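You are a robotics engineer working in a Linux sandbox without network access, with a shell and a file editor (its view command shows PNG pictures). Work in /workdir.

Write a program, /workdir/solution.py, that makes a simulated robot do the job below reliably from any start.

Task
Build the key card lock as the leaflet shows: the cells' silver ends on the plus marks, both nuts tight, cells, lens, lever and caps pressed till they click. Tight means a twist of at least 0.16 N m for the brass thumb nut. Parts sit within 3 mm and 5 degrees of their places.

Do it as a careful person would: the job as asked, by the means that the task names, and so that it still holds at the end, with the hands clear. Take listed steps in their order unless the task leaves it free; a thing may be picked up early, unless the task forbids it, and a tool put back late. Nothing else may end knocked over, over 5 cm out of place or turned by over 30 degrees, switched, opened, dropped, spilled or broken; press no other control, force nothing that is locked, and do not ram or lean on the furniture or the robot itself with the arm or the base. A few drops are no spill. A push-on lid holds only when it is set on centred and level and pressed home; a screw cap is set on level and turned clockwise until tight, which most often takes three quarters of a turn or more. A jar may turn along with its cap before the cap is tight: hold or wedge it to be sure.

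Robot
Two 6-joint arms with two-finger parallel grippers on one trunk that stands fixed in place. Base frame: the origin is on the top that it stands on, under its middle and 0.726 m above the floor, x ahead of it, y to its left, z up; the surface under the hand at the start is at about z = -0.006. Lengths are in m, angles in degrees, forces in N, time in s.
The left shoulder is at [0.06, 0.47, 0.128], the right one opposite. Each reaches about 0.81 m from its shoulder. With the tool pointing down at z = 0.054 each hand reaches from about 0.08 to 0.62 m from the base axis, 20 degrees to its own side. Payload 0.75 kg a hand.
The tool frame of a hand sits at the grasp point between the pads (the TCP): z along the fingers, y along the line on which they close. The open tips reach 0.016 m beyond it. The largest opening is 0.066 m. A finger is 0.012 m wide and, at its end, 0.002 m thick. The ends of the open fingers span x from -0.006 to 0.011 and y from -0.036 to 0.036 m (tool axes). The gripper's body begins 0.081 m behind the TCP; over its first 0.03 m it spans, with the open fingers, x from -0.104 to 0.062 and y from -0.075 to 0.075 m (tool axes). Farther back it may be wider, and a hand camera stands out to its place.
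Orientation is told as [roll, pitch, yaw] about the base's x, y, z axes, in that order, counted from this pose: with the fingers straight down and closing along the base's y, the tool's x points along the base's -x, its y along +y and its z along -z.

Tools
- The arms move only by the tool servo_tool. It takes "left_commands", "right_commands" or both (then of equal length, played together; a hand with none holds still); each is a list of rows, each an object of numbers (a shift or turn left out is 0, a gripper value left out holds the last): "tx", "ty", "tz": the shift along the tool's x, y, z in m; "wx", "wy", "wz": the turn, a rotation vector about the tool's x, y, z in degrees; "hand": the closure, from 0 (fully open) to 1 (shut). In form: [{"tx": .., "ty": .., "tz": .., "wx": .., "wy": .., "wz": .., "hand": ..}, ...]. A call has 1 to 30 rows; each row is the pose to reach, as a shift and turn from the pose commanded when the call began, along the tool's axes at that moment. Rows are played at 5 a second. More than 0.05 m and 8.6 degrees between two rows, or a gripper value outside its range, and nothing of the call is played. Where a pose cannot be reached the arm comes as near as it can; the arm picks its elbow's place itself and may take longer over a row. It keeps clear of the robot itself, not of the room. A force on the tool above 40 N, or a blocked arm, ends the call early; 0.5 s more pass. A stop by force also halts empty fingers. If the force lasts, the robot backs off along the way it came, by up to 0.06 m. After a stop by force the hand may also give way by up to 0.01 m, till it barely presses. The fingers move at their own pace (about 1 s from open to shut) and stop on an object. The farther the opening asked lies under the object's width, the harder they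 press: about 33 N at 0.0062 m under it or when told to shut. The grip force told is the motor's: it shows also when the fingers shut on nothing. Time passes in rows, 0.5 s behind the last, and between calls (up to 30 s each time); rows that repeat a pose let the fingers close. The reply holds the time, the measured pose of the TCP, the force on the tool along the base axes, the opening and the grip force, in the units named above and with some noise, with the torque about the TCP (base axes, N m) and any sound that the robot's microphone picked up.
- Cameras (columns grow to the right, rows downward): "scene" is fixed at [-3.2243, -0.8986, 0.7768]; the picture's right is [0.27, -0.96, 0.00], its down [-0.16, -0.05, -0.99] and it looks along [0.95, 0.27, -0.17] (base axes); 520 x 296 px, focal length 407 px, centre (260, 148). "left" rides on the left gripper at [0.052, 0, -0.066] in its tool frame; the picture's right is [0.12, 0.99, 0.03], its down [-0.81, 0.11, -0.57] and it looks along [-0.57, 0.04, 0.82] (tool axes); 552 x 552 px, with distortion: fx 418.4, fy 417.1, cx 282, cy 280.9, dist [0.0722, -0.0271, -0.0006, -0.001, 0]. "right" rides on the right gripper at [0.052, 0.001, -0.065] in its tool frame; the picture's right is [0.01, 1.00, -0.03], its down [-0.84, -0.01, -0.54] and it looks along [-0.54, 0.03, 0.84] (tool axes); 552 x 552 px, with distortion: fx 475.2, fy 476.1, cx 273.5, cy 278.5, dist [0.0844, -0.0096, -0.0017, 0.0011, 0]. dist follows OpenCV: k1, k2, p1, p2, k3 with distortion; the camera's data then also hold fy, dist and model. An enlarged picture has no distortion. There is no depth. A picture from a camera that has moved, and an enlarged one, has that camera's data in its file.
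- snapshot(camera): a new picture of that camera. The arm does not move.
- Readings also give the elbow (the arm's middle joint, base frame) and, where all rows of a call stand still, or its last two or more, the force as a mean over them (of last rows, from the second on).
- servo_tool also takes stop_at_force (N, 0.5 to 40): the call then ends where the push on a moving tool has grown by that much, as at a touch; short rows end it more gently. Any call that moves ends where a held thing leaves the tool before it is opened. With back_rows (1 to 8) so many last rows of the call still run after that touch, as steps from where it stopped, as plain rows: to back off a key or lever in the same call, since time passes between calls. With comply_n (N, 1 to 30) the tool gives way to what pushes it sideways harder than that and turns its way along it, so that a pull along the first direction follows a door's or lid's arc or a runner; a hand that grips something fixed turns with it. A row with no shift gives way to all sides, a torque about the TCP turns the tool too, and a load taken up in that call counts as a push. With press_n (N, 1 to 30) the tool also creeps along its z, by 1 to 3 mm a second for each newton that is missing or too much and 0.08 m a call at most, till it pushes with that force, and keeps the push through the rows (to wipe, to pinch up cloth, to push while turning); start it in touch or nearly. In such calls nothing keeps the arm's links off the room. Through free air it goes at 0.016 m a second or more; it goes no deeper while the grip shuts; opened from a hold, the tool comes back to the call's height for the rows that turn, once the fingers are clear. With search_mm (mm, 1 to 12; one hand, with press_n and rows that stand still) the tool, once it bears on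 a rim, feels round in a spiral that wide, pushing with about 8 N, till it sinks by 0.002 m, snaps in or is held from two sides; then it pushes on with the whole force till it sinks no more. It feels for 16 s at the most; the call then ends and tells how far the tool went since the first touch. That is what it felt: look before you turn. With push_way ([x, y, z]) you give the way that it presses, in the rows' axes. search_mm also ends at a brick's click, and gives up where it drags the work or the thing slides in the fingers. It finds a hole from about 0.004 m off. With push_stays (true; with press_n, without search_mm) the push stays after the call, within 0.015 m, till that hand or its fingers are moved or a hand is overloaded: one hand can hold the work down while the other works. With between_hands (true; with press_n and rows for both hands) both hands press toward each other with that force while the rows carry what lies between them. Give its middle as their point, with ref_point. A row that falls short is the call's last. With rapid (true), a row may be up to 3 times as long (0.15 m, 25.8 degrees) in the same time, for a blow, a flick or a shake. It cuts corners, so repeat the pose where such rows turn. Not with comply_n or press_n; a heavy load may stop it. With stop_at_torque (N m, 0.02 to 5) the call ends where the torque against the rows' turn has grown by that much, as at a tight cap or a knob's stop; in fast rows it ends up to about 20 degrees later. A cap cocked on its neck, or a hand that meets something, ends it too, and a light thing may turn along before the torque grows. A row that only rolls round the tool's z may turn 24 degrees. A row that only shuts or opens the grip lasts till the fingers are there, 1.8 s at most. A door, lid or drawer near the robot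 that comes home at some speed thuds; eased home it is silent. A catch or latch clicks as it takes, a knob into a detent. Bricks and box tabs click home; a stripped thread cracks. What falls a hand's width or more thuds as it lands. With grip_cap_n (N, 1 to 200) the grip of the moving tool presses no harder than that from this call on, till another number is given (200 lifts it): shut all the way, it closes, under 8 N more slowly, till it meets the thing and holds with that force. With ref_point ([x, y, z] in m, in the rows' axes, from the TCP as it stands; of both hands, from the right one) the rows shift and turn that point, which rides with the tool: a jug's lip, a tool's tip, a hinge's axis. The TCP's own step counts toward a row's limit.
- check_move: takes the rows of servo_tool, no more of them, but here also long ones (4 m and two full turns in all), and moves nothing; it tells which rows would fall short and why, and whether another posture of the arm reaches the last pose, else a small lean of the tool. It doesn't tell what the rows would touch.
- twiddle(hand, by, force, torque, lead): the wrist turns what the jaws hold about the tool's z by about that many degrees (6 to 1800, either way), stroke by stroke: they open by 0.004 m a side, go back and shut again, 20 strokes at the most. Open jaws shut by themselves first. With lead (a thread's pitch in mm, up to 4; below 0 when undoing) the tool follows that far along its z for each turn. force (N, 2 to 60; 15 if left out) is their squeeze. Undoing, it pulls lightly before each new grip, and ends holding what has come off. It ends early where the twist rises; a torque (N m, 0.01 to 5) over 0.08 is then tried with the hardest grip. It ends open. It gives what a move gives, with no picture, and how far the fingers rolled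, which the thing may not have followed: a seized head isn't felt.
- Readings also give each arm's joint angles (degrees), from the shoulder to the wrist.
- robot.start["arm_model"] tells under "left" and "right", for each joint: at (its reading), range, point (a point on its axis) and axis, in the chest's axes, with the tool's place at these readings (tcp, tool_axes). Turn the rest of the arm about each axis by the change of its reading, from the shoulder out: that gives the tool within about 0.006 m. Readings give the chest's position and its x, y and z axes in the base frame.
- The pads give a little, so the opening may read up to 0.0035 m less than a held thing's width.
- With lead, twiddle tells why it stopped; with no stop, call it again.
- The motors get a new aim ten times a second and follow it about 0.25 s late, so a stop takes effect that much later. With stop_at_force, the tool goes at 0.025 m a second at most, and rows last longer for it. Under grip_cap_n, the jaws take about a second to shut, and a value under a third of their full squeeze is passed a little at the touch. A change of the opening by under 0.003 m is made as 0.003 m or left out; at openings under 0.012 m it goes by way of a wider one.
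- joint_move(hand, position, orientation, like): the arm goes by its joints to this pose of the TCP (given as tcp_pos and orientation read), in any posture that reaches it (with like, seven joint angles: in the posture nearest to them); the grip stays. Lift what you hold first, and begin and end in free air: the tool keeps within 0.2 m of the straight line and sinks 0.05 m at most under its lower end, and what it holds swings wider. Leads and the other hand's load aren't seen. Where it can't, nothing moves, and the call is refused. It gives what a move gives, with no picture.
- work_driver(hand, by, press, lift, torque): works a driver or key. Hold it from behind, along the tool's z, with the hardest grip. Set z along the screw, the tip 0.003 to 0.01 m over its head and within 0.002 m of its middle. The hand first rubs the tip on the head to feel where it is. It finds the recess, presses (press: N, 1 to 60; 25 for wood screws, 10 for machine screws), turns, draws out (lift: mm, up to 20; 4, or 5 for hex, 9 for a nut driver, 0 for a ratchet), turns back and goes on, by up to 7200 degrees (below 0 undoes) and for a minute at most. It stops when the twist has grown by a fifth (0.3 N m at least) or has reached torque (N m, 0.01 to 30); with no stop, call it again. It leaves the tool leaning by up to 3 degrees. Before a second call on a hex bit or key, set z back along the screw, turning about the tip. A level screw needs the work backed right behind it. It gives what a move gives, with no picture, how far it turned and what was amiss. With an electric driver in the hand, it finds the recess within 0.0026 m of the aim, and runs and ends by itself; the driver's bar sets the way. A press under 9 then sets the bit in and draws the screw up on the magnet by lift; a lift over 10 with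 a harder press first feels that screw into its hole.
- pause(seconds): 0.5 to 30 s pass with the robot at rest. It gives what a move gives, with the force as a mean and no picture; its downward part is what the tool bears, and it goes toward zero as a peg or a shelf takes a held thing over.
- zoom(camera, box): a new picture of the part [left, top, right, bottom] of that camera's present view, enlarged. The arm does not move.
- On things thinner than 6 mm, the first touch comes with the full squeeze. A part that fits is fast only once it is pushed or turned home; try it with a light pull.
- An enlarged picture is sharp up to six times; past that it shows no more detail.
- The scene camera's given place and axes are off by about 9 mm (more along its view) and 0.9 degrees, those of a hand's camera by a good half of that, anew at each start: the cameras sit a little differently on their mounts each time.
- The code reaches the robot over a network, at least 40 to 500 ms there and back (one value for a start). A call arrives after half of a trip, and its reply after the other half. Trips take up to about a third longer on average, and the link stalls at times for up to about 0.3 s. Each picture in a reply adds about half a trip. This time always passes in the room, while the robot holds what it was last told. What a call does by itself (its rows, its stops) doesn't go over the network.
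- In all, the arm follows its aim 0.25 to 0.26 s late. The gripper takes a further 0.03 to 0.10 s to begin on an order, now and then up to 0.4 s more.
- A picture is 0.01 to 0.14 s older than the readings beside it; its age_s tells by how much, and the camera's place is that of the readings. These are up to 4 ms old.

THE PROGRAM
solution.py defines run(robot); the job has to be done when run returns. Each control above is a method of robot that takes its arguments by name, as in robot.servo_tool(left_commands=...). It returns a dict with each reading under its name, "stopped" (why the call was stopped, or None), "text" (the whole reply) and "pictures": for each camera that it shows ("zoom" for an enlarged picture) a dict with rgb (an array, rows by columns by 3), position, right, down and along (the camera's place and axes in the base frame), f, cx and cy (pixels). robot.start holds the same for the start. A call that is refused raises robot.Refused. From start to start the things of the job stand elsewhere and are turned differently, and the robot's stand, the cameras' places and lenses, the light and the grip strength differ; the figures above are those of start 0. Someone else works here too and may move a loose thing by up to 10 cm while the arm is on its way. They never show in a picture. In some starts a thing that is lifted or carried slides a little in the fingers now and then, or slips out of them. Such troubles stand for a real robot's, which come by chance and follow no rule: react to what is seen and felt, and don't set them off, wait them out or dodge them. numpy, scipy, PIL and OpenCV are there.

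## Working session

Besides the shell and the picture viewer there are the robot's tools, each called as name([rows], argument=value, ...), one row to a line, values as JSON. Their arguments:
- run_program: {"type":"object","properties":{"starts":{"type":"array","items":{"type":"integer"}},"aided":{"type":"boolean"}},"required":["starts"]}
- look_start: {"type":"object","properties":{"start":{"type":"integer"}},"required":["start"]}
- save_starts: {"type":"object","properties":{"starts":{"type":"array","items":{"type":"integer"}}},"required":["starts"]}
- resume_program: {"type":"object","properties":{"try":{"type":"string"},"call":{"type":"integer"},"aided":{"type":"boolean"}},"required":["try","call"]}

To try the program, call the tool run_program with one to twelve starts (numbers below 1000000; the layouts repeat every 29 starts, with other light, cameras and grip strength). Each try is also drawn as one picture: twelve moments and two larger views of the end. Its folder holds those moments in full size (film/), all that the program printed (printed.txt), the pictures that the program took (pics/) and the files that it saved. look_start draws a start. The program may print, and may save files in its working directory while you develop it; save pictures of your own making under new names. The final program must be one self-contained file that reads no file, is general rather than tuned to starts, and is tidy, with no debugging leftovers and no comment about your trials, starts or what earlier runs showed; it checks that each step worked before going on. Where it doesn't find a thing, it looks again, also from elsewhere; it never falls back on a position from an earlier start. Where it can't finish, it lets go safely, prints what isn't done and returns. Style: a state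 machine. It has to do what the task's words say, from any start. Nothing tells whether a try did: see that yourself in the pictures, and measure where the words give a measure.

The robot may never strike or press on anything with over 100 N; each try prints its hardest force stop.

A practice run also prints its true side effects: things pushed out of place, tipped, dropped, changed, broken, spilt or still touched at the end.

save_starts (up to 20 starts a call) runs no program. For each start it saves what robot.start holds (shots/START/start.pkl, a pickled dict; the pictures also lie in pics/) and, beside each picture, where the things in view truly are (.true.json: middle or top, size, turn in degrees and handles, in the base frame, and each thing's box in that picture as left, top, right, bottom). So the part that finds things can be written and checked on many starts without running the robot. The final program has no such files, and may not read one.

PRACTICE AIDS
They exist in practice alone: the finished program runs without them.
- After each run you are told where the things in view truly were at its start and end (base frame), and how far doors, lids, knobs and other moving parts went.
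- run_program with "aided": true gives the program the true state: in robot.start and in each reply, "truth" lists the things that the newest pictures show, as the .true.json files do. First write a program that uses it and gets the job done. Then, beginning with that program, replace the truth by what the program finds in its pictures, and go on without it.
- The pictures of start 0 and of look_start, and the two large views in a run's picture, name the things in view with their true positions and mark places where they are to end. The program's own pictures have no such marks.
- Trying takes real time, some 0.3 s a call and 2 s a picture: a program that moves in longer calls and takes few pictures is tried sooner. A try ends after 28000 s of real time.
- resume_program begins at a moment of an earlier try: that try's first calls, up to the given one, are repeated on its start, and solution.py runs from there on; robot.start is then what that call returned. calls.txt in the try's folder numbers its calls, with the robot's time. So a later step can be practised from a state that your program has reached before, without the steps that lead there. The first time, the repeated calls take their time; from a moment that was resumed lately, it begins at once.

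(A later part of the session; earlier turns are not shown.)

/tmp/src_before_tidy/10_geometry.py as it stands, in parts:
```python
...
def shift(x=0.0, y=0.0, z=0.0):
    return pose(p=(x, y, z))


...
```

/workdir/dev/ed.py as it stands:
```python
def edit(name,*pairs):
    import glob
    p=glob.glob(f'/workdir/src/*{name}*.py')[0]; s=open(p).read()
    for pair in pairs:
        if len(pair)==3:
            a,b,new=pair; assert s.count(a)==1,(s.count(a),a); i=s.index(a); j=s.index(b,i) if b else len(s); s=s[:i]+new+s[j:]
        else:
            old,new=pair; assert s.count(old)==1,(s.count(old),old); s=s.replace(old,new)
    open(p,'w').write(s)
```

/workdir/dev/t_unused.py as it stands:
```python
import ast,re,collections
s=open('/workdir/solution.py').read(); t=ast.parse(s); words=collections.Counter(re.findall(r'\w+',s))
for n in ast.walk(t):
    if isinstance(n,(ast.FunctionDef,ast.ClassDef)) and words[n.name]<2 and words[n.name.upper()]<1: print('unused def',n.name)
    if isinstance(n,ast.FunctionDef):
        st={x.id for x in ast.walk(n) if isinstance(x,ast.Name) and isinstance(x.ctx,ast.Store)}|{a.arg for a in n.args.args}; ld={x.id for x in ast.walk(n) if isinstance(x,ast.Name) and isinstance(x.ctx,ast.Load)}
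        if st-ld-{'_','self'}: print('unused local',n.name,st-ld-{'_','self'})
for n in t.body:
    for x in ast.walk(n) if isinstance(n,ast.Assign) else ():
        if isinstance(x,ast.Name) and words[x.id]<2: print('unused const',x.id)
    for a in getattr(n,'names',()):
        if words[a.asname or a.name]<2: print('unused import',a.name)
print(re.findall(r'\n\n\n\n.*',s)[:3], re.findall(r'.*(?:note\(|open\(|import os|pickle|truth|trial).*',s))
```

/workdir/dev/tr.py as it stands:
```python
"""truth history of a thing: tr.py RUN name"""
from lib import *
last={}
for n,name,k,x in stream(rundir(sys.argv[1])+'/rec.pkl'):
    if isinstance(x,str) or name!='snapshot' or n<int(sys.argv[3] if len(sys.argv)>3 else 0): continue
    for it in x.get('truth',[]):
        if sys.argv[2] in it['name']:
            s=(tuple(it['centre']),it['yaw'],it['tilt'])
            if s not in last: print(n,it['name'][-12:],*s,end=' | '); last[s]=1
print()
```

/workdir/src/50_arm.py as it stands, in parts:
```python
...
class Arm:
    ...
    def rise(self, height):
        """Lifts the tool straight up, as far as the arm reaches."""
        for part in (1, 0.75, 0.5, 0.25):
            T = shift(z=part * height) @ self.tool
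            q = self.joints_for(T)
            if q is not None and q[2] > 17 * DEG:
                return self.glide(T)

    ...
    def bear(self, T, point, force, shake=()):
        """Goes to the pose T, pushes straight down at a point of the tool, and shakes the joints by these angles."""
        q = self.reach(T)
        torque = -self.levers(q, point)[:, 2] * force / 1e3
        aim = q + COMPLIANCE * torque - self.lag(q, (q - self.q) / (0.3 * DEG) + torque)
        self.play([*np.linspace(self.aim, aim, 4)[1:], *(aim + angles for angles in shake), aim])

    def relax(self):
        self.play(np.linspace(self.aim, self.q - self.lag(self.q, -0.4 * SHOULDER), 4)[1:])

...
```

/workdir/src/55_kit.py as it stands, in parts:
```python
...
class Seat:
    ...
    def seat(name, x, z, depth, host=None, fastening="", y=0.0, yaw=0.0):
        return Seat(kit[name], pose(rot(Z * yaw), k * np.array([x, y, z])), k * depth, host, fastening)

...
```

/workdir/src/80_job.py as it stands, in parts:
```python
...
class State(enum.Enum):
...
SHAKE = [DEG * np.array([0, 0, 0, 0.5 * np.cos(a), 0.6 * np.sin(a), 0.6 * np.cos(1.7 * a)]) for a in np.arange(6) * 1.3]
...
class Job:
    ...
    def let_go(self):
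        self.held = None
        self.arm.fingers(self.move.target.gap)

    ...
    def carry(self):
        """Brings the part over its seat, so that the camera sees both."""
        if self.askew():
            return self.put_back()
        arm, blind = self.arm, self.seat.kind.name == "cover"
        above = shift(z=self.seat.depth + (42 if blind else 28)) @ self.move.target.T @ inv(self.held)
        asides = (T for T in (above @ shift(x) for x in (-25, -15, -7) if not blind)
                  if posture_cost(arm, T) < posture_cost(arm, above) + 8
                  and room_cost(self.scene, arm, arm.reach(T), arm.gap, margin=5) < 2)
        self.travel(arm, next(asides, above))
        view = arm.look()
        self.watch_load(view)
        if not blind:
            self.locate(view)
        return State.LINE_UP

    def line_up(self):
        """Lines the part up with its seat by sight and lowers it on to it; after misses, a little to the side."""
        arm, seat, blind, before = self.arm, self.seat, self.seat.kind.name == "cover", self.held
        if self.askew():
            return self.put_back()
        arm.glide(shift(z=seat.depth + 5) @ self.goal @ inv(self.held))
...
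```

```bash
cd /workdir; cat src/50_arm.py; cat dev/build.py dev/stub.sh
```

```text
# ---------------------------------------------------------------- arms

DOWN = np.diag([-1.0, 1.0, -1.0])
UPPER_ARM, FOREARM, HAND = np.array([59.55, 0.0, 300.0]), 300.0, 199.74
FLANGE = np.array([[0.0, 0.0, 1.0], [0.0, 1.0, 0.0], [-1.0, 0.0, 0.0]])
JOINT_RANGE = np.array([[-172, -100, 6, -170, 8, -171], [172, 68, 174, 170, 123, 171]]) * DEG
WIDEST = 66.0
TIP, PAD = np.array([3.5, 0.0, 14.5]), np.array([2.5, 0.0, 10.0])
COMPLIANCE = np.array([0.42, 0.17, 0.2, 0.75, 0.4, 2.0]) * DEG
SHOULDER = np.eye(6)[1]
FOOT = np.array([(x, side * y, 52, radius) for x, y, radius in ((-19, 46, 68), (47, 29, 66)) for side in (-1, 1)])
SHORTFALLS = ("out of reach", "robot's body")


class Setback(Exception):
    """A step went otherwise than planned."""


def finger_shape(gap):
    """The outlines of both fingers in the tool's frame."""
    s = Shape()
    for k in (-1, 1):
        y = k * gap / 2
        s.line((-0.5, y, 14.45), (8.3, y, 14.45)).line((-1.85, y + 0.1 * k, 13.45), (-15.8, y + 3.95 * k, -27.55))
        s.line((9.5, y, 13.45), (14.4, y + 15.5 * k, -15.55))
    return s


def finger_hull(gap, side):
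    """The corners of one finger in the tool's frame."""
    corners = np.array([(-1.5, 0, 14.5), (9.4, 0, 14.5),
                        (-22, 5.5, -46), (13, 5.5, -46), (19.5, 33, -46), (-22, 33, -46)])
    return (corners + (0, gap / 2, 0)) * (1, side, 1)


@functools.cache
def hand_balls(gap):
    """Balls (x, y, z, radius) in the tool's frame that fill the fingers, the gripper and its cameras."""
    balls = []
    for h in (0, 2.5, 5, 8, 12, 16, 21, 27, 34, 42, 52, 64, 78):
        for x in np.linspace(-1.5 - 0.4 * h, 9.4 + 0.2 * h, 4):
            for y in np.linspace(0, min(1.5 + 0.45 * h, 24), 2 + (h > 20)) + gap / 2:
                balls += [(x, side * y, 14.5 - h, 0.07 * h) for side in (-1, 1)]
    balls += [(x, y, -97, 21) for x in (-12, 12) for y in range(-64, 65, 16)]
    balls += [(52, 0, -70, 13), (48, 0, -95, 20), (-65, 0, -140, 24)]
    balls += [(x, y, -130, 27) for x in (-90, -108) for y in (-10, 10)]
    return np.array(balls + [(0, 0, z, 45) for z in (-135, -170, -205)])


def as_balls(points, radius=0.0):
    return np.c_[points, np.broadcast_to(radius, len(points))]


def between(balls, others):
    return (norm(balls[:, None, :3] - others[:, :3], axis=2) - balls[:, 3:] - others[:, 3]).min()


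def closure(gap):
    return float(np.clip(1 - gap / WIDEST, 0, 1))


def tool_pose(point, yaw, pitch=0.0, roll=0.0):
    return pose(rot(Z * yaw) @ rot(Y * pitch) @ rot(X * roll) @ DOWN, point)


class Arm:
    """One arm: its kinematics, what it was found to be off by, and motion against its joints' friction."""

    def __init__(self, robot, name):
        self.robot, self.name = robot, name
        self.side = 1 if name == "left" else -1
        start = robot.start
        self.shoulder = 1e3 * np.add(start["arm_model"][name]["point"][1], (0, 0, start["chest position"][2]))
        self.errors = np.zeros(17)
        self.given_mount = np.eye(4)
        self.take(start)
        self.aim = self.before = self.q
        self.sounds = ""
        self.shunned = []
        self.other = None
        picture = start["pictures"][name]
        axes = Rotation.from_matrix(np.transpose([picture[k] for k in ("right", "down", "along")])).as_matrix()
        self.given_mount = inv(self.tool) @ pose(axes, 1e3 * np.array(picture["position"]))

    # Kinematics.

    def chain(self, q):
        """The tool's pose and the joints' axes and places, by the arm's drawing."""
        R, point, axes, points = np.eye(3), self.shoulder, [], []
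        links = ((Z, 0 * X), (Y, UPPER_ARM), (Y, FOREARM * X), (X, 0 * X), (Y, 0 * X), (X, HAND * X))
        for angle, (axis, link) in zip(q - (0, 0, np.pi / 2, 0, 0, 0), links):
            axes.append(R @ axis)
            points.append(point)
            R = R @ rot(axis * angle)
            point = point + R @ link
        return pose(R @ FLANGE, point), np.array(axes), np.array(points)

    def solve(self, T):
        """The joint angles for a pose by the arm's drawing, or None beyond its reach."""
        wrist = T[:3, 3] - HAND * T[:3, 2] - self.shoulder
        far, upper = norm(wrist), norm(UPPER_ARM)
        if not 60 < far < upper + FOREARM:
            return None
        crank = np.arctan2(UPPER_ARM[0], UPPER_ARM[2])
        q0 = np.arctan2(wrist[1], wrist[0])
        q1 = (np.arctan2(norm(wrist[:2]), wrist[2]) - crank
              - np.arccos((upper ** 2 + far ** 2 - FOREARM ** 2) / (2 * upper * far)))
        q2 = np.pi + crank - np.arccos((upper ** 2 + FOREARM ** 2 - far ** 2) / (2 * upper * FOREARM))
        M = (rot(Z * q0) @ rot(Y * (q1 + q2 - np.pi / 2))).T @ T[:3, :3] @ FLANGE.T
        return np.array([q0, q1, q2, np.arctan2(M[1, 0], -M[2, 0]), np.arccos(np.clip(M[0, 0], -1, 1)),
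                         np.arctan2(M[0, 1], M[0, 2])])

    def loads(self, q):
        """The torque of the arm's weight on each joint, in N m."""
        T, axes, points = self.chain(q)
        masses = ((2, 0.8, 0.3 * points[1] + 0.7 * points[2]), (3, 0.7, (points[2] + points[3]) / 2),
                  (6, 0.9, points[3] + T[:3, :3] @ (-10, 0, 90)))
        torque = np.zeros(6)
        for joints, mass, centre in masses:
            lever = (centre - points)[:joints]
            torque[:joints] += 9.81e-3 * mass * (lever[:, 0] * axes[:joints, 1] - lever[:, 1] * axes[:joints, 0])
        return torque

    def deflection(self, q):
        """What the true joint angles exceed their readings by."""
        return DEG * (self.errors[:6] + np.r_[0, 0, 0, self.errors[15:], 0] * self.loads(q))

    def true_pose(self, q):
        return shift(*self.errors[12:15]) @ self.chain(q + self.deflection(q))[0]

    def joints_for(self, T):
        """The readings at which the tool truly has this pose, or None where it cannot."""
        q = self.solve(shift(*-self.errors[12:15]) @ T)
        if q is None:
            return None
        q = q - self.deflection(q - DEG * self.errors[:6])
        return q if np.all((JOINT_RANGE[0] < q) & (q < JOINT_RANGE[1])) else None

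    @property
    def mount(self):
        return self.given_mount @ step(self.errors[6:12] * spread(1, 1, 1, 1))

    @property
    def tool(self):
        return self.true_pose(self.q)

    @property
    def camera(self):
        return self.tool @ self.mount

    def gaze(self, point, distance, yaw, pitch=0.0, roll=0.0):
        """The tool's pose from which the camera has the point in its picture, just clear of the fingers."""
        T = tool_pose(point, yaw, pitch, roll)
        return T @ shift(*-apply(self.mount, (0, -0.12 * distance, distance)))

    def backed(self, tool, height):
        """The tool's pose on its way down to a grip. A rolled tool comes in along its fingers at the last,
        a leaning one keeps the grip in view, and close to the arm's foot it comes from outside."""
        sideways = tool[:3, 1] * tool[2, 1] * min(height, 18)
        sideways += tool[:3, 2] * (1, 1, 0) * max(height - 22, 0) * (abs(tool[2, 0]) > 0.55)
        out = (tool[:3, 3] - self.shoulder) * (1, 1, 0)
        return shift(*height * Z - sideways + unit(out) * np.clip(160 - norm(out), 0, max(height - 30, 0))) @ tool

    def balls(self, q, gap):
        """Balls that fill the hand, the forearm and the upper arm's bend at these readings."""
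        q = q + DEG * self.errors[:6]
        T, _, points = self.chain(q)
        hand = hand_balls(round(gap))
        bend = self.shoulder + rot(Z * q[0]) @ rot(Y * q[1]) @ (UPPER_ARM * Z)
        arm = as_balls([bend, *np.linspace(points[2], points[3], 7)], 40)
        return np.r_[as_balls(apply(T, hand[:, :3]), hand[:, 3]), arm]

    def upper_arm(self, q):
        elbow = self.chain(q)[2][2]
        return as_balls(np.linspace(self.shoulder - 0.1 * (elbow - self.shoulder), elbow, 12), np.linspace(62, 45, 12))

    def own_room(self, q, gap):
        """How far the hand keeps from where the robot does not let it go: its foot and upper arm."""
        hand = hand_balls(round(gap))
        hand = np.c_[apply(self.chain(q - self.lag(q, 0))[0], hand[:, :3]), hand[:, 3]]
        return min(between(hand, FOOT + (*self.shoulder[:2], 0, 0)), between(hand[-30:], self.upper_arm(q)) + 16)

    def sees_past(self, T, point):
        """Whether the camera, at this pose of the tool, sees past the upper arm to the point."""
        balls, line = self.upper_arm(self.solve(T)), np.linspace((T @ self.mount)[:3, 3], point, 15)
        return bool(np.all(norm(line[:, None] - balls[:, :3], axis=2) > balls[:, 3] + 15))

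    def levers(self, q, point):
        """How each joint shifts and turns a point of the tool."""
        T, axes, points = self.chain(q + DEG * self.errors[:6])
        return np.c_[np.cross(axes, apply(T, point) - points), axes]

    def bearing(self, point):
        return np.arctan2(point[1] - self.shoulder[1], point[0] - self.shoulder[0])

    # Readings and commands.

    def take(self, reply):
        """Notes a reply's readings; the joint angles and the tool's pose are blended, as each is rounded."""
        self.reply = reply
        self.gap = 1e3 * reply[f"{self.name}_finger_gap"]
        self.squeeze = reply[f"{self.name}_gripper_force"]
        self.force = np.array(reply[f"{self.name}_ft_force"])
        q = np.delete(reply[f"{self.name}_joint angles"], 2) * DEG * (-self.side, 1, 1, -self.side, 1, -self.side)
        T, axes, points = self.chain(q)
        R = Rotation.from_euler("xyz", reply[f"{self.name}_orientation"], degrees=True).as_matrix() @ DOWN
        J = np.c_[np.cross(axes, T[:3, 3] - points) / 0.2, axes / (0.05 * DEG)].T
        miss = np.r_[(1e3 * np.array(reply[f"{self.name}_tcp_pos"]) - T[:3, 3]) / 0.2,
                     rotvec(R @ T[:3, :3].T) / (0.05 * DEG)]
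        self.q = q + np.linalg.solve(J.T @ J + np.eye(6) / (0.04 * DEG) ** 2, J.T @ miss)
        return reply

    def settle(self, reply, aim, expected=None):
        """Notes the outcome of a motion, and tells whether the expected stop ended it."""
        self.before = self.q
        self.take(reply)
        self.sounds += str(reply.get("heard", ""))
        stop = reply["stopped"] or next((words for words in SHORTFALLS if words in reply["text"]), None)
        self.aim = self.q - 0.8 * self.lag(self.q, 0) if stop else aim
        if stop and not (expected and expected in stop):
            self.shunned += [aim] * ("left the tool" not in stop)
            raise Setback(f"the {self.name} arm stopped: {stop}")
        return bool(stop)

    def play(self, aims, gap=None):
        """Sends the motors through these joint angles, five a second."""
        path, last = [], self.aim
        for aim in aims:
            move = twist_of(inv(self.chain(last)[0]) @ self.chain(aim)[0])
            path += list(np.linspace(last, aim, 2 + int(max(norm(move[:3]) / 42, norm(move[3:]) / (7.5 * DEG))))[1:])
            last = aim
        for start in range(0, len(path), 30):
            back, rows = inv(self.chain(self.aim)[0]), []
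            for aim in path[start:start + 30]:
                move = twist_of(back @ self.chain(aim)[0]) / spread(1e3, 1e3, 1, 1)
                rows.append(dict(zip(("tx", "ty", "tz", "wx", "wy", "wz"), move.tolist())))
                if gap is not None:
                    rows[-1]["hand"] = closure(gap)
            self.settle(self.robot.servo_tool(**{f"{self.name}_commands": rows}), aim)

    def fingers(self, gap):
        self.play([self.aim] * 3, gap)

    def roll(self, angle, pace=23.9, torque=None):
        """Turns the last joint alone to this angle, by pace degrees a row; tells whether the torque stopped it."""
        by = (angle - self.aim[5]) / DEG
        rows = [{"wz": part} for part in np.linspace(0, by, 2 + int(abs(by) / pace))[1:].tolist()]
        stop = {"stop_at_torque": torque} if torque else {}
        reply = self.robot.servo_tool(**{f"{self.name}_commands": rows}, **stop)
        return self.settle(reply, np.r_[self.aim[:5], angle], "torque")

    def lag(self, q, way):
        """What the readings exceed the aim by, once the joints have moved in these directions (-1 to 1)."""
        load = self.loads(q)
        sag = np.array([0, 0.17, 0.1, 0.34, 0.46, 0]) * load + 0.11 * SHOULDER
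        friction = np.array([0.14, 0.64 + 0.07 * abs(load[1]), 0.46, 0.1, 0.27, 0.2])
        return DEG * (sag - np.clip(way, -1, 1) * friction)

    # Motions.

    def swing(self, q):
        """Goes by the joints to these readings, which also makes the motors' aim known."""
        aim = q - self.lag(q, (q - self.q) / (0.2 * DEG))
        T = self.chain(aim)[0]
        like = np.insert(aim / DEG * (-self.side, 1, 1, -self.side, 1, -self.side), 2, 0)
        angles = Rotation.from_matrix(T[:3, :3] @ DOWN).as_euler("xyz", degrees=True)
        try:
            reply = self.robot.joint_move(hand=self.name, position=(T[:3, 3] / 1e3).tolist(),
                                          orientation=angles.tolist(), like=like.tolist())
        except self.robot.Refused:
            self.shunned.append(q)
            raise
        self.settle(reply, aim)
        self.confirm(16)

    def ease(self, stops):
        """Goes gently through these readings."""
        path = [self.q]
        for q in stops:
            a, rows = path[-1], int(np.abs((q - path[-1]) / DEG / (3.5, 2, 3.5, 5, 5, 7)).max()) + 3
            speed = np.minimum(np.minimum(np.arange(rows) + 1, rows - np.arange(rows)), 3)
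            path += list(a + np.outer(np.cumsum(speed) / speed.sum(), q - a))
        self.follow(path)
        self.confirm(16)

    def confirm(self, tolerance):
        """Makes sure that nothing but friction keeps the tool from its aim."""
        q = np.clip(self.q, *(self.aim + self.lag(self.q, way) for way in (1, -1)))
        note("   off", norm((self.true_pose(q) - self.tool)[:3, 3]), norm(self.force))
        if norm((self.true_pose(q) - self.tool)[:3, 3]) > tolerance:
            self.shunned.append(q)
            raise Setback(f"something is in the {self.name} arm's way")

    def reach(self, T):
        q = self.joints_for(T)
        if q is None:
            raise Setback(f"a pose is beyond the {self.name} arm's reach")
        return q

    def glide(self, *poses, pace=12.0):
        """Moves the tool along straight lines through the poses, by about pace mm a row."""
        path, last = [self.q], self.tool
        for T in poses:
            move = twist_of(inv(last) @ T)
            count = 2 + int(max(norm(move[:3]), 150 * norm(move[3:])) / pace)
            path += [self.reach(last @ step(move * np.sin(a) ** 2)) for a in np.linspace(0, np.pi / 2, count + 1)[1:]]
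            last = T
        self.follow(path)

    def follow(self, path):
        """Goes through these readings, a row for each, aiming off for sag and friction."""
        ways = [(path[min(k + 1, len(path) - 1)] - path[max(k - 3, 0)]) / (0.2 * DEG) for k in range(1, len(path))]
        self.play([q - self.lag(q, way) for q, way in zip(path[1:], ways)])

    def rise(self, height):
        """Lifts the tool straight up, as far as the arm reaches."""
        for part in (1, 0.75, 0.5, 0.25):
            T = shift(z=part * height) @ self.tool
            q = self.joints_for(T)
            if q is not None and q[2] > 17 * DEG:
                return self.glide(T)

    def heave(self, weight):
        """Lifts a stretched arm by the shoulder alone, so that a load too heavy for it shows before the elbow bends."""
        if self.loads(self.q)[1] + 0.55 * weight > 9.8:
            self.ease([self.q - 5 * DEG * SHOULDER])

    def landing(self, point, height):
        """The readings at which a point of the tool gets to this height by the shoulder alone."""
        q = self.q
        for _ in range(2):
            q = q + SHOULDER * (height - apply(self.true_pose(q), point)[2]) / self.levers(q, point)[1, 2]
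        return q

    def trim(self, T, point, tolerance=0.35, yaw_tolerance=0.5 * DEG, tries=5):
        """Sets the wrist so that the shoulder alone will bring a point of the tool to where it is at the pose T.

        The joints stick, so each one that is off is shaken into place with a fading swing."""
        goal, bias = apply(T, point), np.zeros(6)
        for _ in range(tries):
            q = self.landing(point, goal[2])
            there = self.true_pose(q)
            miss = np.r_[(goal - apply(there, point))[:2], rotvec(T @ inv(there))[2]]
            change = np.r_[0, 0, 0, np.linalg.solve(self.levers(q, point)[3:, [0, 1, 5]].T, miss)]
            off = np.abs(change) > np.r_[np.full(5, tolerance / HAND), yaw_tolerance]
            note("   trim", miss / (1, 1, DEG))
            if not off.any():
                return
            q = self.q + change * off
            aim = q - self.lag(q, 0) + bias * off
            self.play([aim + off * k * DEG for k in (1.1, -0.9, 0.7, -0.55, 0.4, -0.2, 0)])
            bias += 0.5 * off * (q - self.q)

    def land(self, point, height, force=0.0):
        """Lowers a point of the tool by the shoulder alone, while friction keeps the other joints in place."""
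        q = self.landing(point, height)
        aim = q - self.lag(q, 1) - COMPLIANCE * self.levers(q, point)[:, 2] * force / 1e3
        self.play(np.linspace(self.aim, np.where(SHOULDER, aim, self.aim), 5)[1:])

    def approach(self, T, point, exactly):
        """Brings a point of the tool down to where it is at the pose T."""
        goal = apply(T, point)
        self.glide(shift(z=0.5) @ T, pace=5)
        self.confirm(8)
        miss = apply(self.tool, point) - goal
        note("  glided", miss)
        if norm(miss[:2]) > (0.7 if exactly else 2.0):
            self.trim(shift(z=miss[2]) @ T, point, 0.5 if exactly else 1.0, 2 * DEG, 3)
        if apply(self.tool, point)[2] > goal[2] + 2:
            self.land(point, goal[2] + 0.5)
        note("  landed", apply(self.tool, point) - goal)

    def bear(self, T, point, force, shake=()):
        """Goes to the pose T, pushes straight down at a point of the tool, and shakes the joints by these angles."""
        q = self.reach(T)
        torque = -self.levers(q, point)[:, 2] * force / 1e3
        aim = q + COMPLIANCE * torque - self.lag(q, (q - self.q) / (0.3 * DEG) + torque)
        self.play([*np.linspace(self.aim, aim, 4)[1:], *(aim + angles for angles in shake), aim])

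    def relax(self):
        self.play(np.linspace(self.aim, self.q - self.lag(self.q, -0.4 * SHOULDER), 4)[1:])

    # The camera.

    def look(self):
        """A new picture, with the fingers and arms masked and the camera's true pose attached."""
        view = View(self.robot.snapshot(camera=self.name)["pictures"][self.name])
        view.q, view.gap = self.q, self.gap
        other = self.other
        view.limbs = np.r_[self.upper_arm(self.q), other.upper_arm(other.q), other.balls(other.q, other.gap)]
        self.register(view)
        return view

    def register(self, view, margin=5):
        view.camera = self.true_pose(view.q) @ self.mount
        view.blocked[:] = 0
        view._responses.clear()
        for side in (-1, 1):
            hull = finger_hull(view.gap, side)
            points = apply(inv(self.mount), np.linspace(hull[[0, 1, 1, 0]], hull[2:], 8).reshape(-1, 3))
            outline = cv2.convexHull(np.clip(view.project(points), -5e3, 5e3).astype(np.int32))
            cv2.fillConvexPoly(view.blocked, outline, 1)
            cv2.polylines(view.blocked, [outline], True, 1, 2 * margin)
        for centre, radius in zip(apply(inv(view.camera), view.limbs[:, :3]), view.limbs[:, 3] + 3):
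            if centre[2] > max(radius, 0.82 * norm(centre[:2])):
                cv2.circle(view.blocked, view.project(centre).astype(int).tolist(),
                           int(radius * view.focal[0] / centre[2]), 1, -1)


import glob,re,subprocess
s=''.join(open(f).read() for f in sorted(glob.glob('/workdir/src/*.py')))
s=''.join(l for l in s.splitlines(True) if not l.strip().startswith('note(') and '#DEV' not in l)
s=s.replace("def run(self, state=State.FIND_LOCK):\n","def run(self):\n        state = State.FIND_LOCK\n").rstrip()+'\n'
compile(s,'solution.py','exec'); open('/workdir/solution.py','w').write(s)
print(len(s.splitlines()),'lines;',sum(len(l)>120 for l in s.splitlines()),'long')
#!/bin/bash
# stub.sh [args to start()]
cat > /workdir/solution.py <<F
import sys; sys.path.insert(0,'/workdir/dev')
from harness import *
from patches import *
def run(robot): start(robot,$1)
F
```

```bash
cd /workdir/dev; ls ../runs | tail -20; python tr.py 46_147 "cell" 2>&1 | grep -i "push\|sits\|State.PUSH\|LINE" | head -70; cat harness.py | head -70
```

```text
043_start137
043_start138
043_start139
043_start140
044_start139
045_start139
046_start141
046_start142
046_start143
046_start144
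046_start145
046_start146
046_start147
046_start148
047_start149
047_start150
047_start151
047_start152
047_start153
047_start154
import sys,os,time,pickle,re,traceback
import lib
from lib import *
class Rec:
    def __init__(s,robot): s.r=robot; s.start=robot.start; s.Refused=robot.Refused; s.n=0; s.clock=0; s.f=open('rec.pkl','wb'); s.truth=None
    def __getstate__(s): return {}
    def __setstate__(s,d): pass
    def __getattr__(s,name):
        if name.startswith('_'): raise AttributeError(name)
        def call(**k):
            s.n+=1
            try: r=getattr(s.r,name)(**k)
            except s.Refused as e: pickle.dump((s.n,name,k,str(e)),s.f); raise
            s.clock=r.get('clock',s.clock); d={a:b for a,b in r.items() if a!='pictures'}
            if name=='snapshot':
                d['pictures']={c:{**p,'rgb':cv2.imencode('.png',np.asarray(p['rgb'],np.uint8),[cv2.IMWRITE_PNG_COMPRESSION,1])[1]} for c,p in r['pictures'].items()}; s.truth=r.get('truth')
                lib.note('  #',s.n)
            for m in re.findall(r'[^.\n]*(?:[Ss]ound|hear|click|thud|crack)[^\n]*',r.get('text','')): lib.note('  SOUND',m[:200])
            pickle.dump((s.n,name,k,d),s.f); s.f.flush(); return r
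        return call
def start(robot,stop=None,resume=None,patch=None):
    cv2.setNumThreads(1); rec=Rec(robot); out=open('log.txt','w'); os.makedirs('st',exist_ok=True); t0=time.time(); tf=open('tracks.pkl','wb')
    def fmt(a):
        if isinstance(a,Move): return f'{a.arm.name} cost {a.cost:.0f} ({a.source.cost:.0f},{a.target.cost:.0f}) gaps {a.source.gap:.0f},{a.target.gap:.0f} from {a.source.T[:2,3].round()} to {"seat" if a.seat else a.target.T[:2,3].round()} lean {180-tilt_of(a.source.T@a.grip.T)/DEG:.0f}' if a.arm else 'none'
        return f'{a:.2f}' if isinstance(a,(float,np.floating)) else re.sub(r'\s+',' ',str(a)).replace('[ ','[') if isinstance(a,np.ndarray) else str(a)
    def note(*a):
        if isinstance(a[0],State):
            pickle.dump((a[0],a[1]),open(f'st/{rec.n}.pkl','wb')) if not a[1].views else None
            print(a[0].name,a[1].seat.kind.name if a[1].seat else '',f'@{rec.n} t={rec.clock:.0f}',file=out,flush=True)
            if stop and stop(a[0],a[1]): raise StopIteration
        else: print(*map(fmt,a),file=out,flush=True)
    lib.note=note; track=View.track
    def tr(v,shape,T,frame,sigma,screens=(),reach=0):
        sc,R=track(v,shape,T,frame,sigma,screens,reach); M=inv(v.camera)@R
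        if sys._getframe(1).f_code.co_name not in('judge','revisit'): pickle.dump((rec.n,sys._getframe(1).f_code.co_name,sc,v.project(apply(M,v.edges(shape,M,v.local(screens))[1])).astype(np.float16)),tf); tf.flush()
        return sc,R
    View.track=tr
    if resume:
        state,job=pickle.load(open(resume,'rb')); job.robot=rec
        for a in job.arms: a.robot=rec
    else: state,job=State.FIND_LOCK,Job(rec)
    if patch: state=patch(job,state) or state
    try: job.run(state)
    except StopIteration: pass
    except Exception: traceback.print_exc(file=out); print(traceback.format_exc()[-300:])
    print(f'sim {rec.clock:.0f} real {time.time()-t0:.0f} cpu {time.process_time():.0f}'); out.flush()
```

```bash
cd /workdir/runs/046_start147; ls; grep -n "^PUSH cell\|  push\|sits\|SOUND\|^CHECK cell" log.txt | head -60; cat ../../dev/patches.py; cat ../../dev/audit.py
```

```text
calls.txt
film
film.png
log.txt
pics
printed.txt
rec.pkl
solution.py
st
tracks.pkl
170:PUSH cell @109 t=198
171:  push 2.00 [-1.15 -0.19 7.24] [0.83 0.61 -0.24] [-0.8 2.1 1.9] 12.60
172:  push 2.00 [-0.21 -0.2 1.52] [0.12 0.14 -0.08] [0.4 -0.7 5.8] 12.60
173:  SOUND heard: snap
174:  push 2.00 [-0.39 -0.23 -0.84] [-0.23 -0.04 -0.03] [-0.6 -0.2 6.6] 12.60
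175:CHECK cell @114 t=206
186:  sits cell 0.82 [-0.41 0.16 0.14] [0. 0.08 -0.1 ] True
218:PUSH cell @138 t=248
219:  push 2.00 [0.12 0.14 7.72] [0.79 0.26 -0.54] [-0.9 1.7 0.3] 12.60
220:  push 2.00 [-0.15 -0.14 2.91] [0.1 0.1 -0.22] [-1. 1.5 7.7] 12.60
221:  SOUND heard: snap
222:  push 2.00 [-0.32 -0.12 -0.7 ] [0.13 0.12 -0.05] [0.1 1.6 5. ] 12.60
223:CHECK cell @143 t=256
234:  sits cell 0.81 [-0.16 0.17 0.11] [0. 1.38 0.24] True
276:PUSH cell @170 t=305
277:  push 2.00 [0.41 -0.29 5.75] [-0.95 -0.21 0.19] [0.4 1.2 0.9] 12.60
278:  push 2.00 [-0.02 0.05 1.22] [0.04 -0.01 0.12] [2.5 7.8 4.2] 12.60
279:  push 2.00 [-0.04 0.24 1.27] [0.26 -0.09 0.13] [-0.5 -5. 4.3] 12.60
280:  SOUND heard: snap
281:  push 4.67 [-0.37 0.14 -0.86] [0.15 0.31 -0.27] [0.3 1. 11.8] 12.60
282:CHECK cell @176 t=316
295:  sits cell 0.82 [-0.18 -0.06 -0.29] [-0. 0.41 -0.32] True
329:PUSH cell @204 t=377
330:  push 2.00 [-0.67 -0.53 6.14] [1.33 0.06 -0.29] [0.3 1.2 1.1] 12.60
331:  push 2.00 [-0.34 0.15 4.78] [0.45 -0.05 0.02] [-3.3 -8. 2.9] 12.60
332:  push 2.00 [-0.37 -0.09 4.66] [0.39 -0.05 0.02] [-0.8 -3.5 3.7] 12.60
333:  push 4.67 [-0.04 0.11 3.89] [-0.11 0.07 0.23] [-2.5 -8.4 4.6] 12.60
334:  SOUND heard: snap
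335:  push 8.22 [-0.11 0.08 -0.82] [0.23 0.03 0.02] [-0.5 -1.9 6.1] 12.60
336:CHECK cell @211 t=391
349:  sits cell 0.79 [-0.1 0.13 1.8 ] [0. -0.08 0.56] True
385:  push 2.00 [0.04 0.01 3.3 ] [-0.77 0.25 0.07] [-0.1 -2.1 -0.3] 23.80
386:  push 2.00 [0.61 0.41 -0.46] [-0.21 0.03 -0.02] [1.6 5.8 2.3] 23.80
398:  sits hub 0.76 [-0.31 0.26 -0.31] [0.36 -0.34 -0.2 ] False
429:  push 2.00 [-0.5 -0.25 4.58] [-0.58 0.48 -0.05] [-2.4 -6.7 0.1] 18.90
430:  push 2.00 [-0.09 -0.1 -0.81] [0.07 0.01 -0.09] [3.3 8.9 0.8] 18.90
444:  sits motor 0.67 [-0.33 -0.15 -0.24] [1.15 0.3 -0.21] False
478:  push 2.00 [0.35 -0.2 4.67] [0.33 0.36 -0.59] [-0.8 0.6 0.3] 18.50
479:  push 2.00 [0.27 -0.72 0.11] [-0.03 -0.28 -0.18] [-0.7 2.6 15.5] 18.50
491:  sits board 0.71 [0.25 0.12 0.31] [0.05 0.29 -0.2 ] False
523:  push 2.00 [-0.11 0.7 10.46] [-0.73 0.76 -0.03] [-0.3 -0.7 0.9] 39.90
524:  push 2.00 [0.57 -0.23 2.59] [-0.1 0.14 -0.11] [2.5 6.5 -0.1] 39.90
525:  push 2.00 [0.4 -0.38 1.76] [0.12 -0.15 -0.1 ] [0.7 0.5 9.2] 39.50
526:  push 4.67 [0.24 -0.11 1.71] [0.31 -0.03 0.14] [-0.7 -0.1 10.7] 39.50
527:  push 8.22 [-0. -0.42 1.61] [0.18 -0.07 -0.08] [2.5 5.1 15.7] 39.50
539:  sits spring ring 0.75 [1.17 -0.14 0.26] [-0.18 -0.32 0. ] False
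574:  push 2.00 [0.18 0.54 12.85] [0.96 -0.24 -0.52] [-1.4 1.7 1.7] 31.10
575:  push 2.00 [-0.41 0.31 4.77] [0.1 -0.11 -0.05] [0.7 -2.5 2. ] 31.10
576:  push 2.00 [-0.43 -0.26 1.41] [-0.05 -0.01 -0.11] [-1.3 0.7 6.3] 31.10
577:  push 2.00 [-0.43 -0.26 1.41] [-0.05 -0.01 -0.11] [-1.5 0.3 7.7] 31.10
578:  push 4.67 [-0.29 -0.69 0.32] [-0.29 -0.14 -0.02] [-1.7 -0.8 9.2] 31.10
590:  sits coil 0.78 [0.32 0.1 0.76] [0.13 -1.1 -0. ] False
619:  push 2.00 [-0.24 1.46 5.74] [0.6 0.43 -0.05] [-0.7 1.5 0.6] 15.40
620:  push 2.00 [0.2 0.02 0.25] [0.14 0.21 -0.06] [0.5 -1.8 1.3] 15.40
632:  sits key cylinder 0.79 [-0.31 0.18 -0.37] [-0.09 -0.25 -0.27] False
667:  push 2.00 [-0.21 0.26 13.1 ] [-0.35 0.78 0.3 ] [-2.2 -5.9 -1. ] 7.00
668:  push 2.00 [-0.37 -0.14 4.74] [-0.25 -0.04 0.1 ] [3.8 7.1 -0.1] 7.00
669:  push 2.00 [-0.76 0.31 -1.51] [0.05 -0.07 0.09] [0.9 1.9 6.6] 7.00
681:  sits spindle 0.73 [0.47 -0.57 -1.38] [1. 0.62 0.38] False
718:  push 2.00 [-0.15 0.43 28.71] [0.84 0.4 -0.11] [0.7 1.1 -2.2] 59.50
from lib import *
def rekit(job,state=None):
    sc=job.scene; kit=make_kit(sc.scale)
    for n,k in kit.items(): sc.kit[n].__dict__=k.__dict__
    for a,b in zip(sc.seats,make_seats(sc.kit,sc.scale,[yaw_of(s.T) for s in sc.seats[:4]])): a.T,a.depth=b.T,b.depth

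def goto(name):
    def f(job,state): rekit(job); return State[name]
    return f

def dropper(p=0.6,only=None,then=None):
    """Development only: lets go of parts on their way, to exercise the recovery."""
    import lib
    def patch(job,state):
        if job.scene: rekit(job)
        play=Arm.play; fate={}
        def rigged(arm,aims,gap=None):
            names=[f.name for f in __import__('traceback').extract_stack()]; seat=job.seat
            if job.held is not None and gap is None and seat is not None:
                i=job.scene.seats.index(seat); rng=np.random.default_rng([i,int(abs(job.scene.lock[0,3])*100)])
                go,where,part=rng.random()<p and (not only or seat.kind.name in only),rng.random(),rng.random()
                here=('rise' in names and 'pick' in names) if where<.3 else ('ease' in names and 'heave' not in names)
                if go and here and not getattr(seat,'dropped',0):
                    seat.dropped=1; aims=list(aims); k=max(2,int(len(aims)*part)+1); play(arm,aims[:k]); before=arm.before
                    arm.fingers(arm.gap+7); arm.before=before; lib.note('SETBACK (rigged drop)')
                    raise Setback('rigged: left the tool')
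            return play(arm,aims,gap)
        Arm.play=rigged
        return State[then] if then else None
    return patch

def coverfix(job,state):
    rekit(job); job.effort.fallen=True; job.seat.origin=jobat('43_139',617).move.source.T; return State.CHOOSE
"""True final error of every part (mm, deg) in the lock's frame, from aided runs."""
from lib import *
import harness
NAMES={'circuit board':'board','reader coil':'coil','lock motor':'motor','lever hub':'hub','spring ring':'spring ring','key cylinder':'key cylinder','lock cover':'cover','orange lock cell':'cell','brass thumb nut':'nut','reader lens':'lens','keyhole cap':'keyhole cap','door lever':'lever','square spindle':'spindle','lever cap':'lever cap'}
for r in sys.argv[1:]:
  for d in sorted(glob.glob(f'/workdir/runs/{int(r):03d}_*')):
    a=f"{r}_{d.split('start')[1]}"; sc=jobat(a).scene; last={}
    for n,name,k,x in stream(d+'/rec.pkl'):
        if name!='snapshot' or isinstance(x,str): continue
        for it in x.get('truth',[]):
            for i,s in enumerate(sc.seats):
                if NAMES.get(it['name'])==s.kind.name and s.done and norm(1e3*np.array(it['centre'])-apply(sc.lock@s.T,np.mean(s.kind.shape.bounds,0)))<15: last[i]=(n,it)
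    if len(last)<4: continue
    P=np.array([apply(sc.seats[i].T,np.mean(sc.seats[i].kind.shape.bounds,0)) for i in last]); Q=np.array([it['centre'] for _,it in last.values()])*1e3
    w=np.array([sc.seats[i].kind.name!='lever' for i in last]); p,q=P[w]-P[w].mean(0),Q[w]-Q[w].mean(0)
    yaw=np.arctan2((p[:,0]*q[:,1]-p[:,1]*q[:,0]).sum(),(p[:,:2]*q[:,:2]).sum()); E=(Q-Q[w].mean(0))@rot(Z*yaw)-(P-P[w].mean(0)); out=[]
    for (i,(n,it)),e in zip(last.items(),E):
        s=sc.seats[i]; per=s.kind.period or (TURN if s.kind.name=='cell' else 0); dy=wrap(it['yaw']*DEG-yaw-yaw_of(s.T),per)/DEG if per else 0
        tilt=it['tilt'] if s.kind.name!='cell' else 0
        if norm(e)>1.6 or abs(dy)>2 or tilt>1: out.append(f"{s.kind.name} {e.round(1)} yaw {dy:.0f} tilt {tilt}")
    print(a,len(last),'|','; '.join(out))
```

```bash
cd /workdir/dev; cat > e.py <<'E'
from ed import *
edit('80_job',("""            return State.LINE_UP
        arm.relax()
        self.let_go()
        arm.rise(40)
""","""            return State.LINE_UP
        if seat.fastened and seat.kind.name == "cell":
            arm.bear(shift(z=-1) @ tool, point, 10, SHAKE)
        arm.relax()
        self.let_go()
        arm.rise(40)
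"""))
E
python e.py; ./stub.sh "stop=lambda s,j:s.name=='CHOOSE',resume='/workdir/runs/046_start147/st/204.pkl',patch=rekit"; ls ../runs/046_start147/st | sort -n | sed -n 20,40p | tr '\n' ' '
```

```text
170.pkl 176.pkl 182.pkl 186.pkl 193.pkl 196.pkl 204.pkl 211.pkl 217.pkl 222.pkl 229.pkl 231.pkl 239.pkl 243.pkl 248.pkl 251.pkl 258.pkl 260.pkl 264.pkl 268.pkl 274.pkl 
```

resume_program(try="046_start147", call=204, aided=true)

```text
start 147: the program ran to its end; ended at 410 s after 14 calls; force stops 0; side effects: none; picture: runs/048_start147/film.png
truly, at the start (base frame, m): circuit board middle [0.223, 0.463, 0.004], turned 162.0 degrees; reader coil middle [0.366, 0.359, 0.002], turned 41.0 degrees; lock motor middle [0.377, -0.386, 0.006], turned -52.0 degrees; lever hub middle [0.478, -0.254, 0.006], turned -48.0 degrees; spring ring middle [0.21, -0.169, 0.002], turned 16.0 degrees; key cylinder middle [0.215, 0.365, 0.008], turned 85.0 degrees; lock cover middle [0.424, 0.13, 0.014], turned 101.0 degrees; orange lock cell middle [0.067, 0.244, 0.004], turned 10.0 degrees; orange lock cell middle [0.264, -0.246, 0.004], turned -102.0 degrees; orange lock cell middle [0.285, 0.401, 0.004], turned -41.0 degrees; orange lock cell middle [0.311, -0.312, 0.004], turned -80.0 degrees; brass thumb nut middle [0.11, 0.084, 0.004], turned 39.0 degrees; brass thumb nut middle [0.24, 0.612, 0.004], turned 26.0 degrees; reader lens middle [0.146, -0.06, 0.003], turned 73.0 degrees; keyhole cap middle [0.365, 0.507, 0.003], turned -167.0 degrees; door lever middle [0.455, -0.149, 0.009], turned 89.0 degrees
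truly, at the end (base frame, m): reader coil middle [0.366, 0.359, 0.002], turned 41.0 degrees; lock motor middle [0.377, -0.386, 0.006], turned -52.0 degrees; lever hub middle [0.478, -0.254, 0.006], turned -48.0 degrees; spring ring middle [0.21, -0.169, 0.002], turned 16.0 degrees; lock cover middle [0.424, 0.13, 0.014], turned 101.0 degrees; orange lock cell middle [0.237, 0.203, 0.039], turned -81.0 degrees; orange lock cell middle [0.246, 0.146, 0.039], turned -81.0 degrees; orange lock cell middle [0.268, 0.208, 0.039], turned -81.0 degrees; orange lock cell middle [0.277, 0.151, 0.039], turned -82.0 degrees; brass thumb nut middle [0.11, 0.084, 0.004], turned 39.0 degrees; reader lens middle [0.146, -0.06, 0.003], turned 73.0 degrees; keyhole cap middle [0.365, 0.507, 0.003], turned -167.0 degrees; door lever middle [0.455, -0.149, 0.009], turned 89.0 degrees; lever cap middle [0.181, 0.03, 0.003], turned -141.0 degrees; wooden spindle holder middle [0.377, -0.13, 0.008], turned -87.0 degrees; card lock leaflet middle [0.576, 0.169, 0.137], turned -79.0 degrees
sim 410 real 25 cpu 2
```

```bash
cd /workdir/runs/048_start147; cat log.txt | grep -v "   off\|  #"
```

```text
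PUSH cell @0 t=0
  push 2.00 [-0.67 -0.53 6.14] [1.33 0.06 -0.29] [0.3 1.2 1.1] 12.60
  push 2.00 [-0.23 0.1 4.65] [0.4 -0.01 -0.01] [-2.6 -8.1 2.7] 12.60
  push 2.00 [-0.23 0.1 4.65] [0.4 -0.01 -0.01] [-0.5 -4.2 4.1] 12.60
  push 4.67 [-0. 0.16 3.58] [-0.09 0.12 -0.07] [-2.9 -8.6 3.9] 12.60
  SOUND heard: snap
  push 4.67 [0.04 -0. -0.74] [0.1 0.03 -0.12] [-1. -4.6 4.2] 12.60
CHECK cell @8 t=394
   route 0 7
   route 0 7
   route 0 7
  located 0.73 0.75 [0.42 0.39 0.6 ] [-0.07 -0.08 0.02]
  measured 0.83 [-0.31 0.08 -0.35 -0. 1.25 0.3 ]
  located 0.57 0.63 [0.57 -0.8 0.93] [-0.03 -0.12 0.06]
  measured 0.67 [-0.11 0.06 -0.34 0. -0.18 -0.12]
  sits cell 0.83 [-0.2 0.08 -0.36] [0. -0.18 -0.12] True
CHOOSE cell @14 t=410
```

```bash
cd /workdir/dev; python build.py; python t_unused.py; md5sum ../solution.py; cp ../solution.py /workdir/dev/final_a.txt; sed -n 1,22p ../solution.py; grep -n "note(\|open(\|pickle\|truth" ../solution.py
```

```text
2722 lines; 0 long
[] []
0a3b9ee19ea532fce25b72428bf2306e  ../solution.py
"""Builds the key card lock.

The hand cameras find the lock and the parts by fitting their outlines to the pictures. The same sightings tell what
each arm's readings are off by. The state machine at the end of the file, Job, then fetches, fits and checks one part
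after the other, in the leaflet's order.

Lengths are in mm and angles in radians, except at the robot's interface. Poses are 4 x 4 matrices.
"""
import enum
import functools
import itertools
import operator
from dataclasses import dataclass, field

import cv2
import numpy as np
from scipy.optimize import linear_sum_assignment
from scipy.spatial.transform import Rotation

# ---------------------------------------------------------------- geometry

DEG, TURN = np.pi / 180, 2 * np.pi
```

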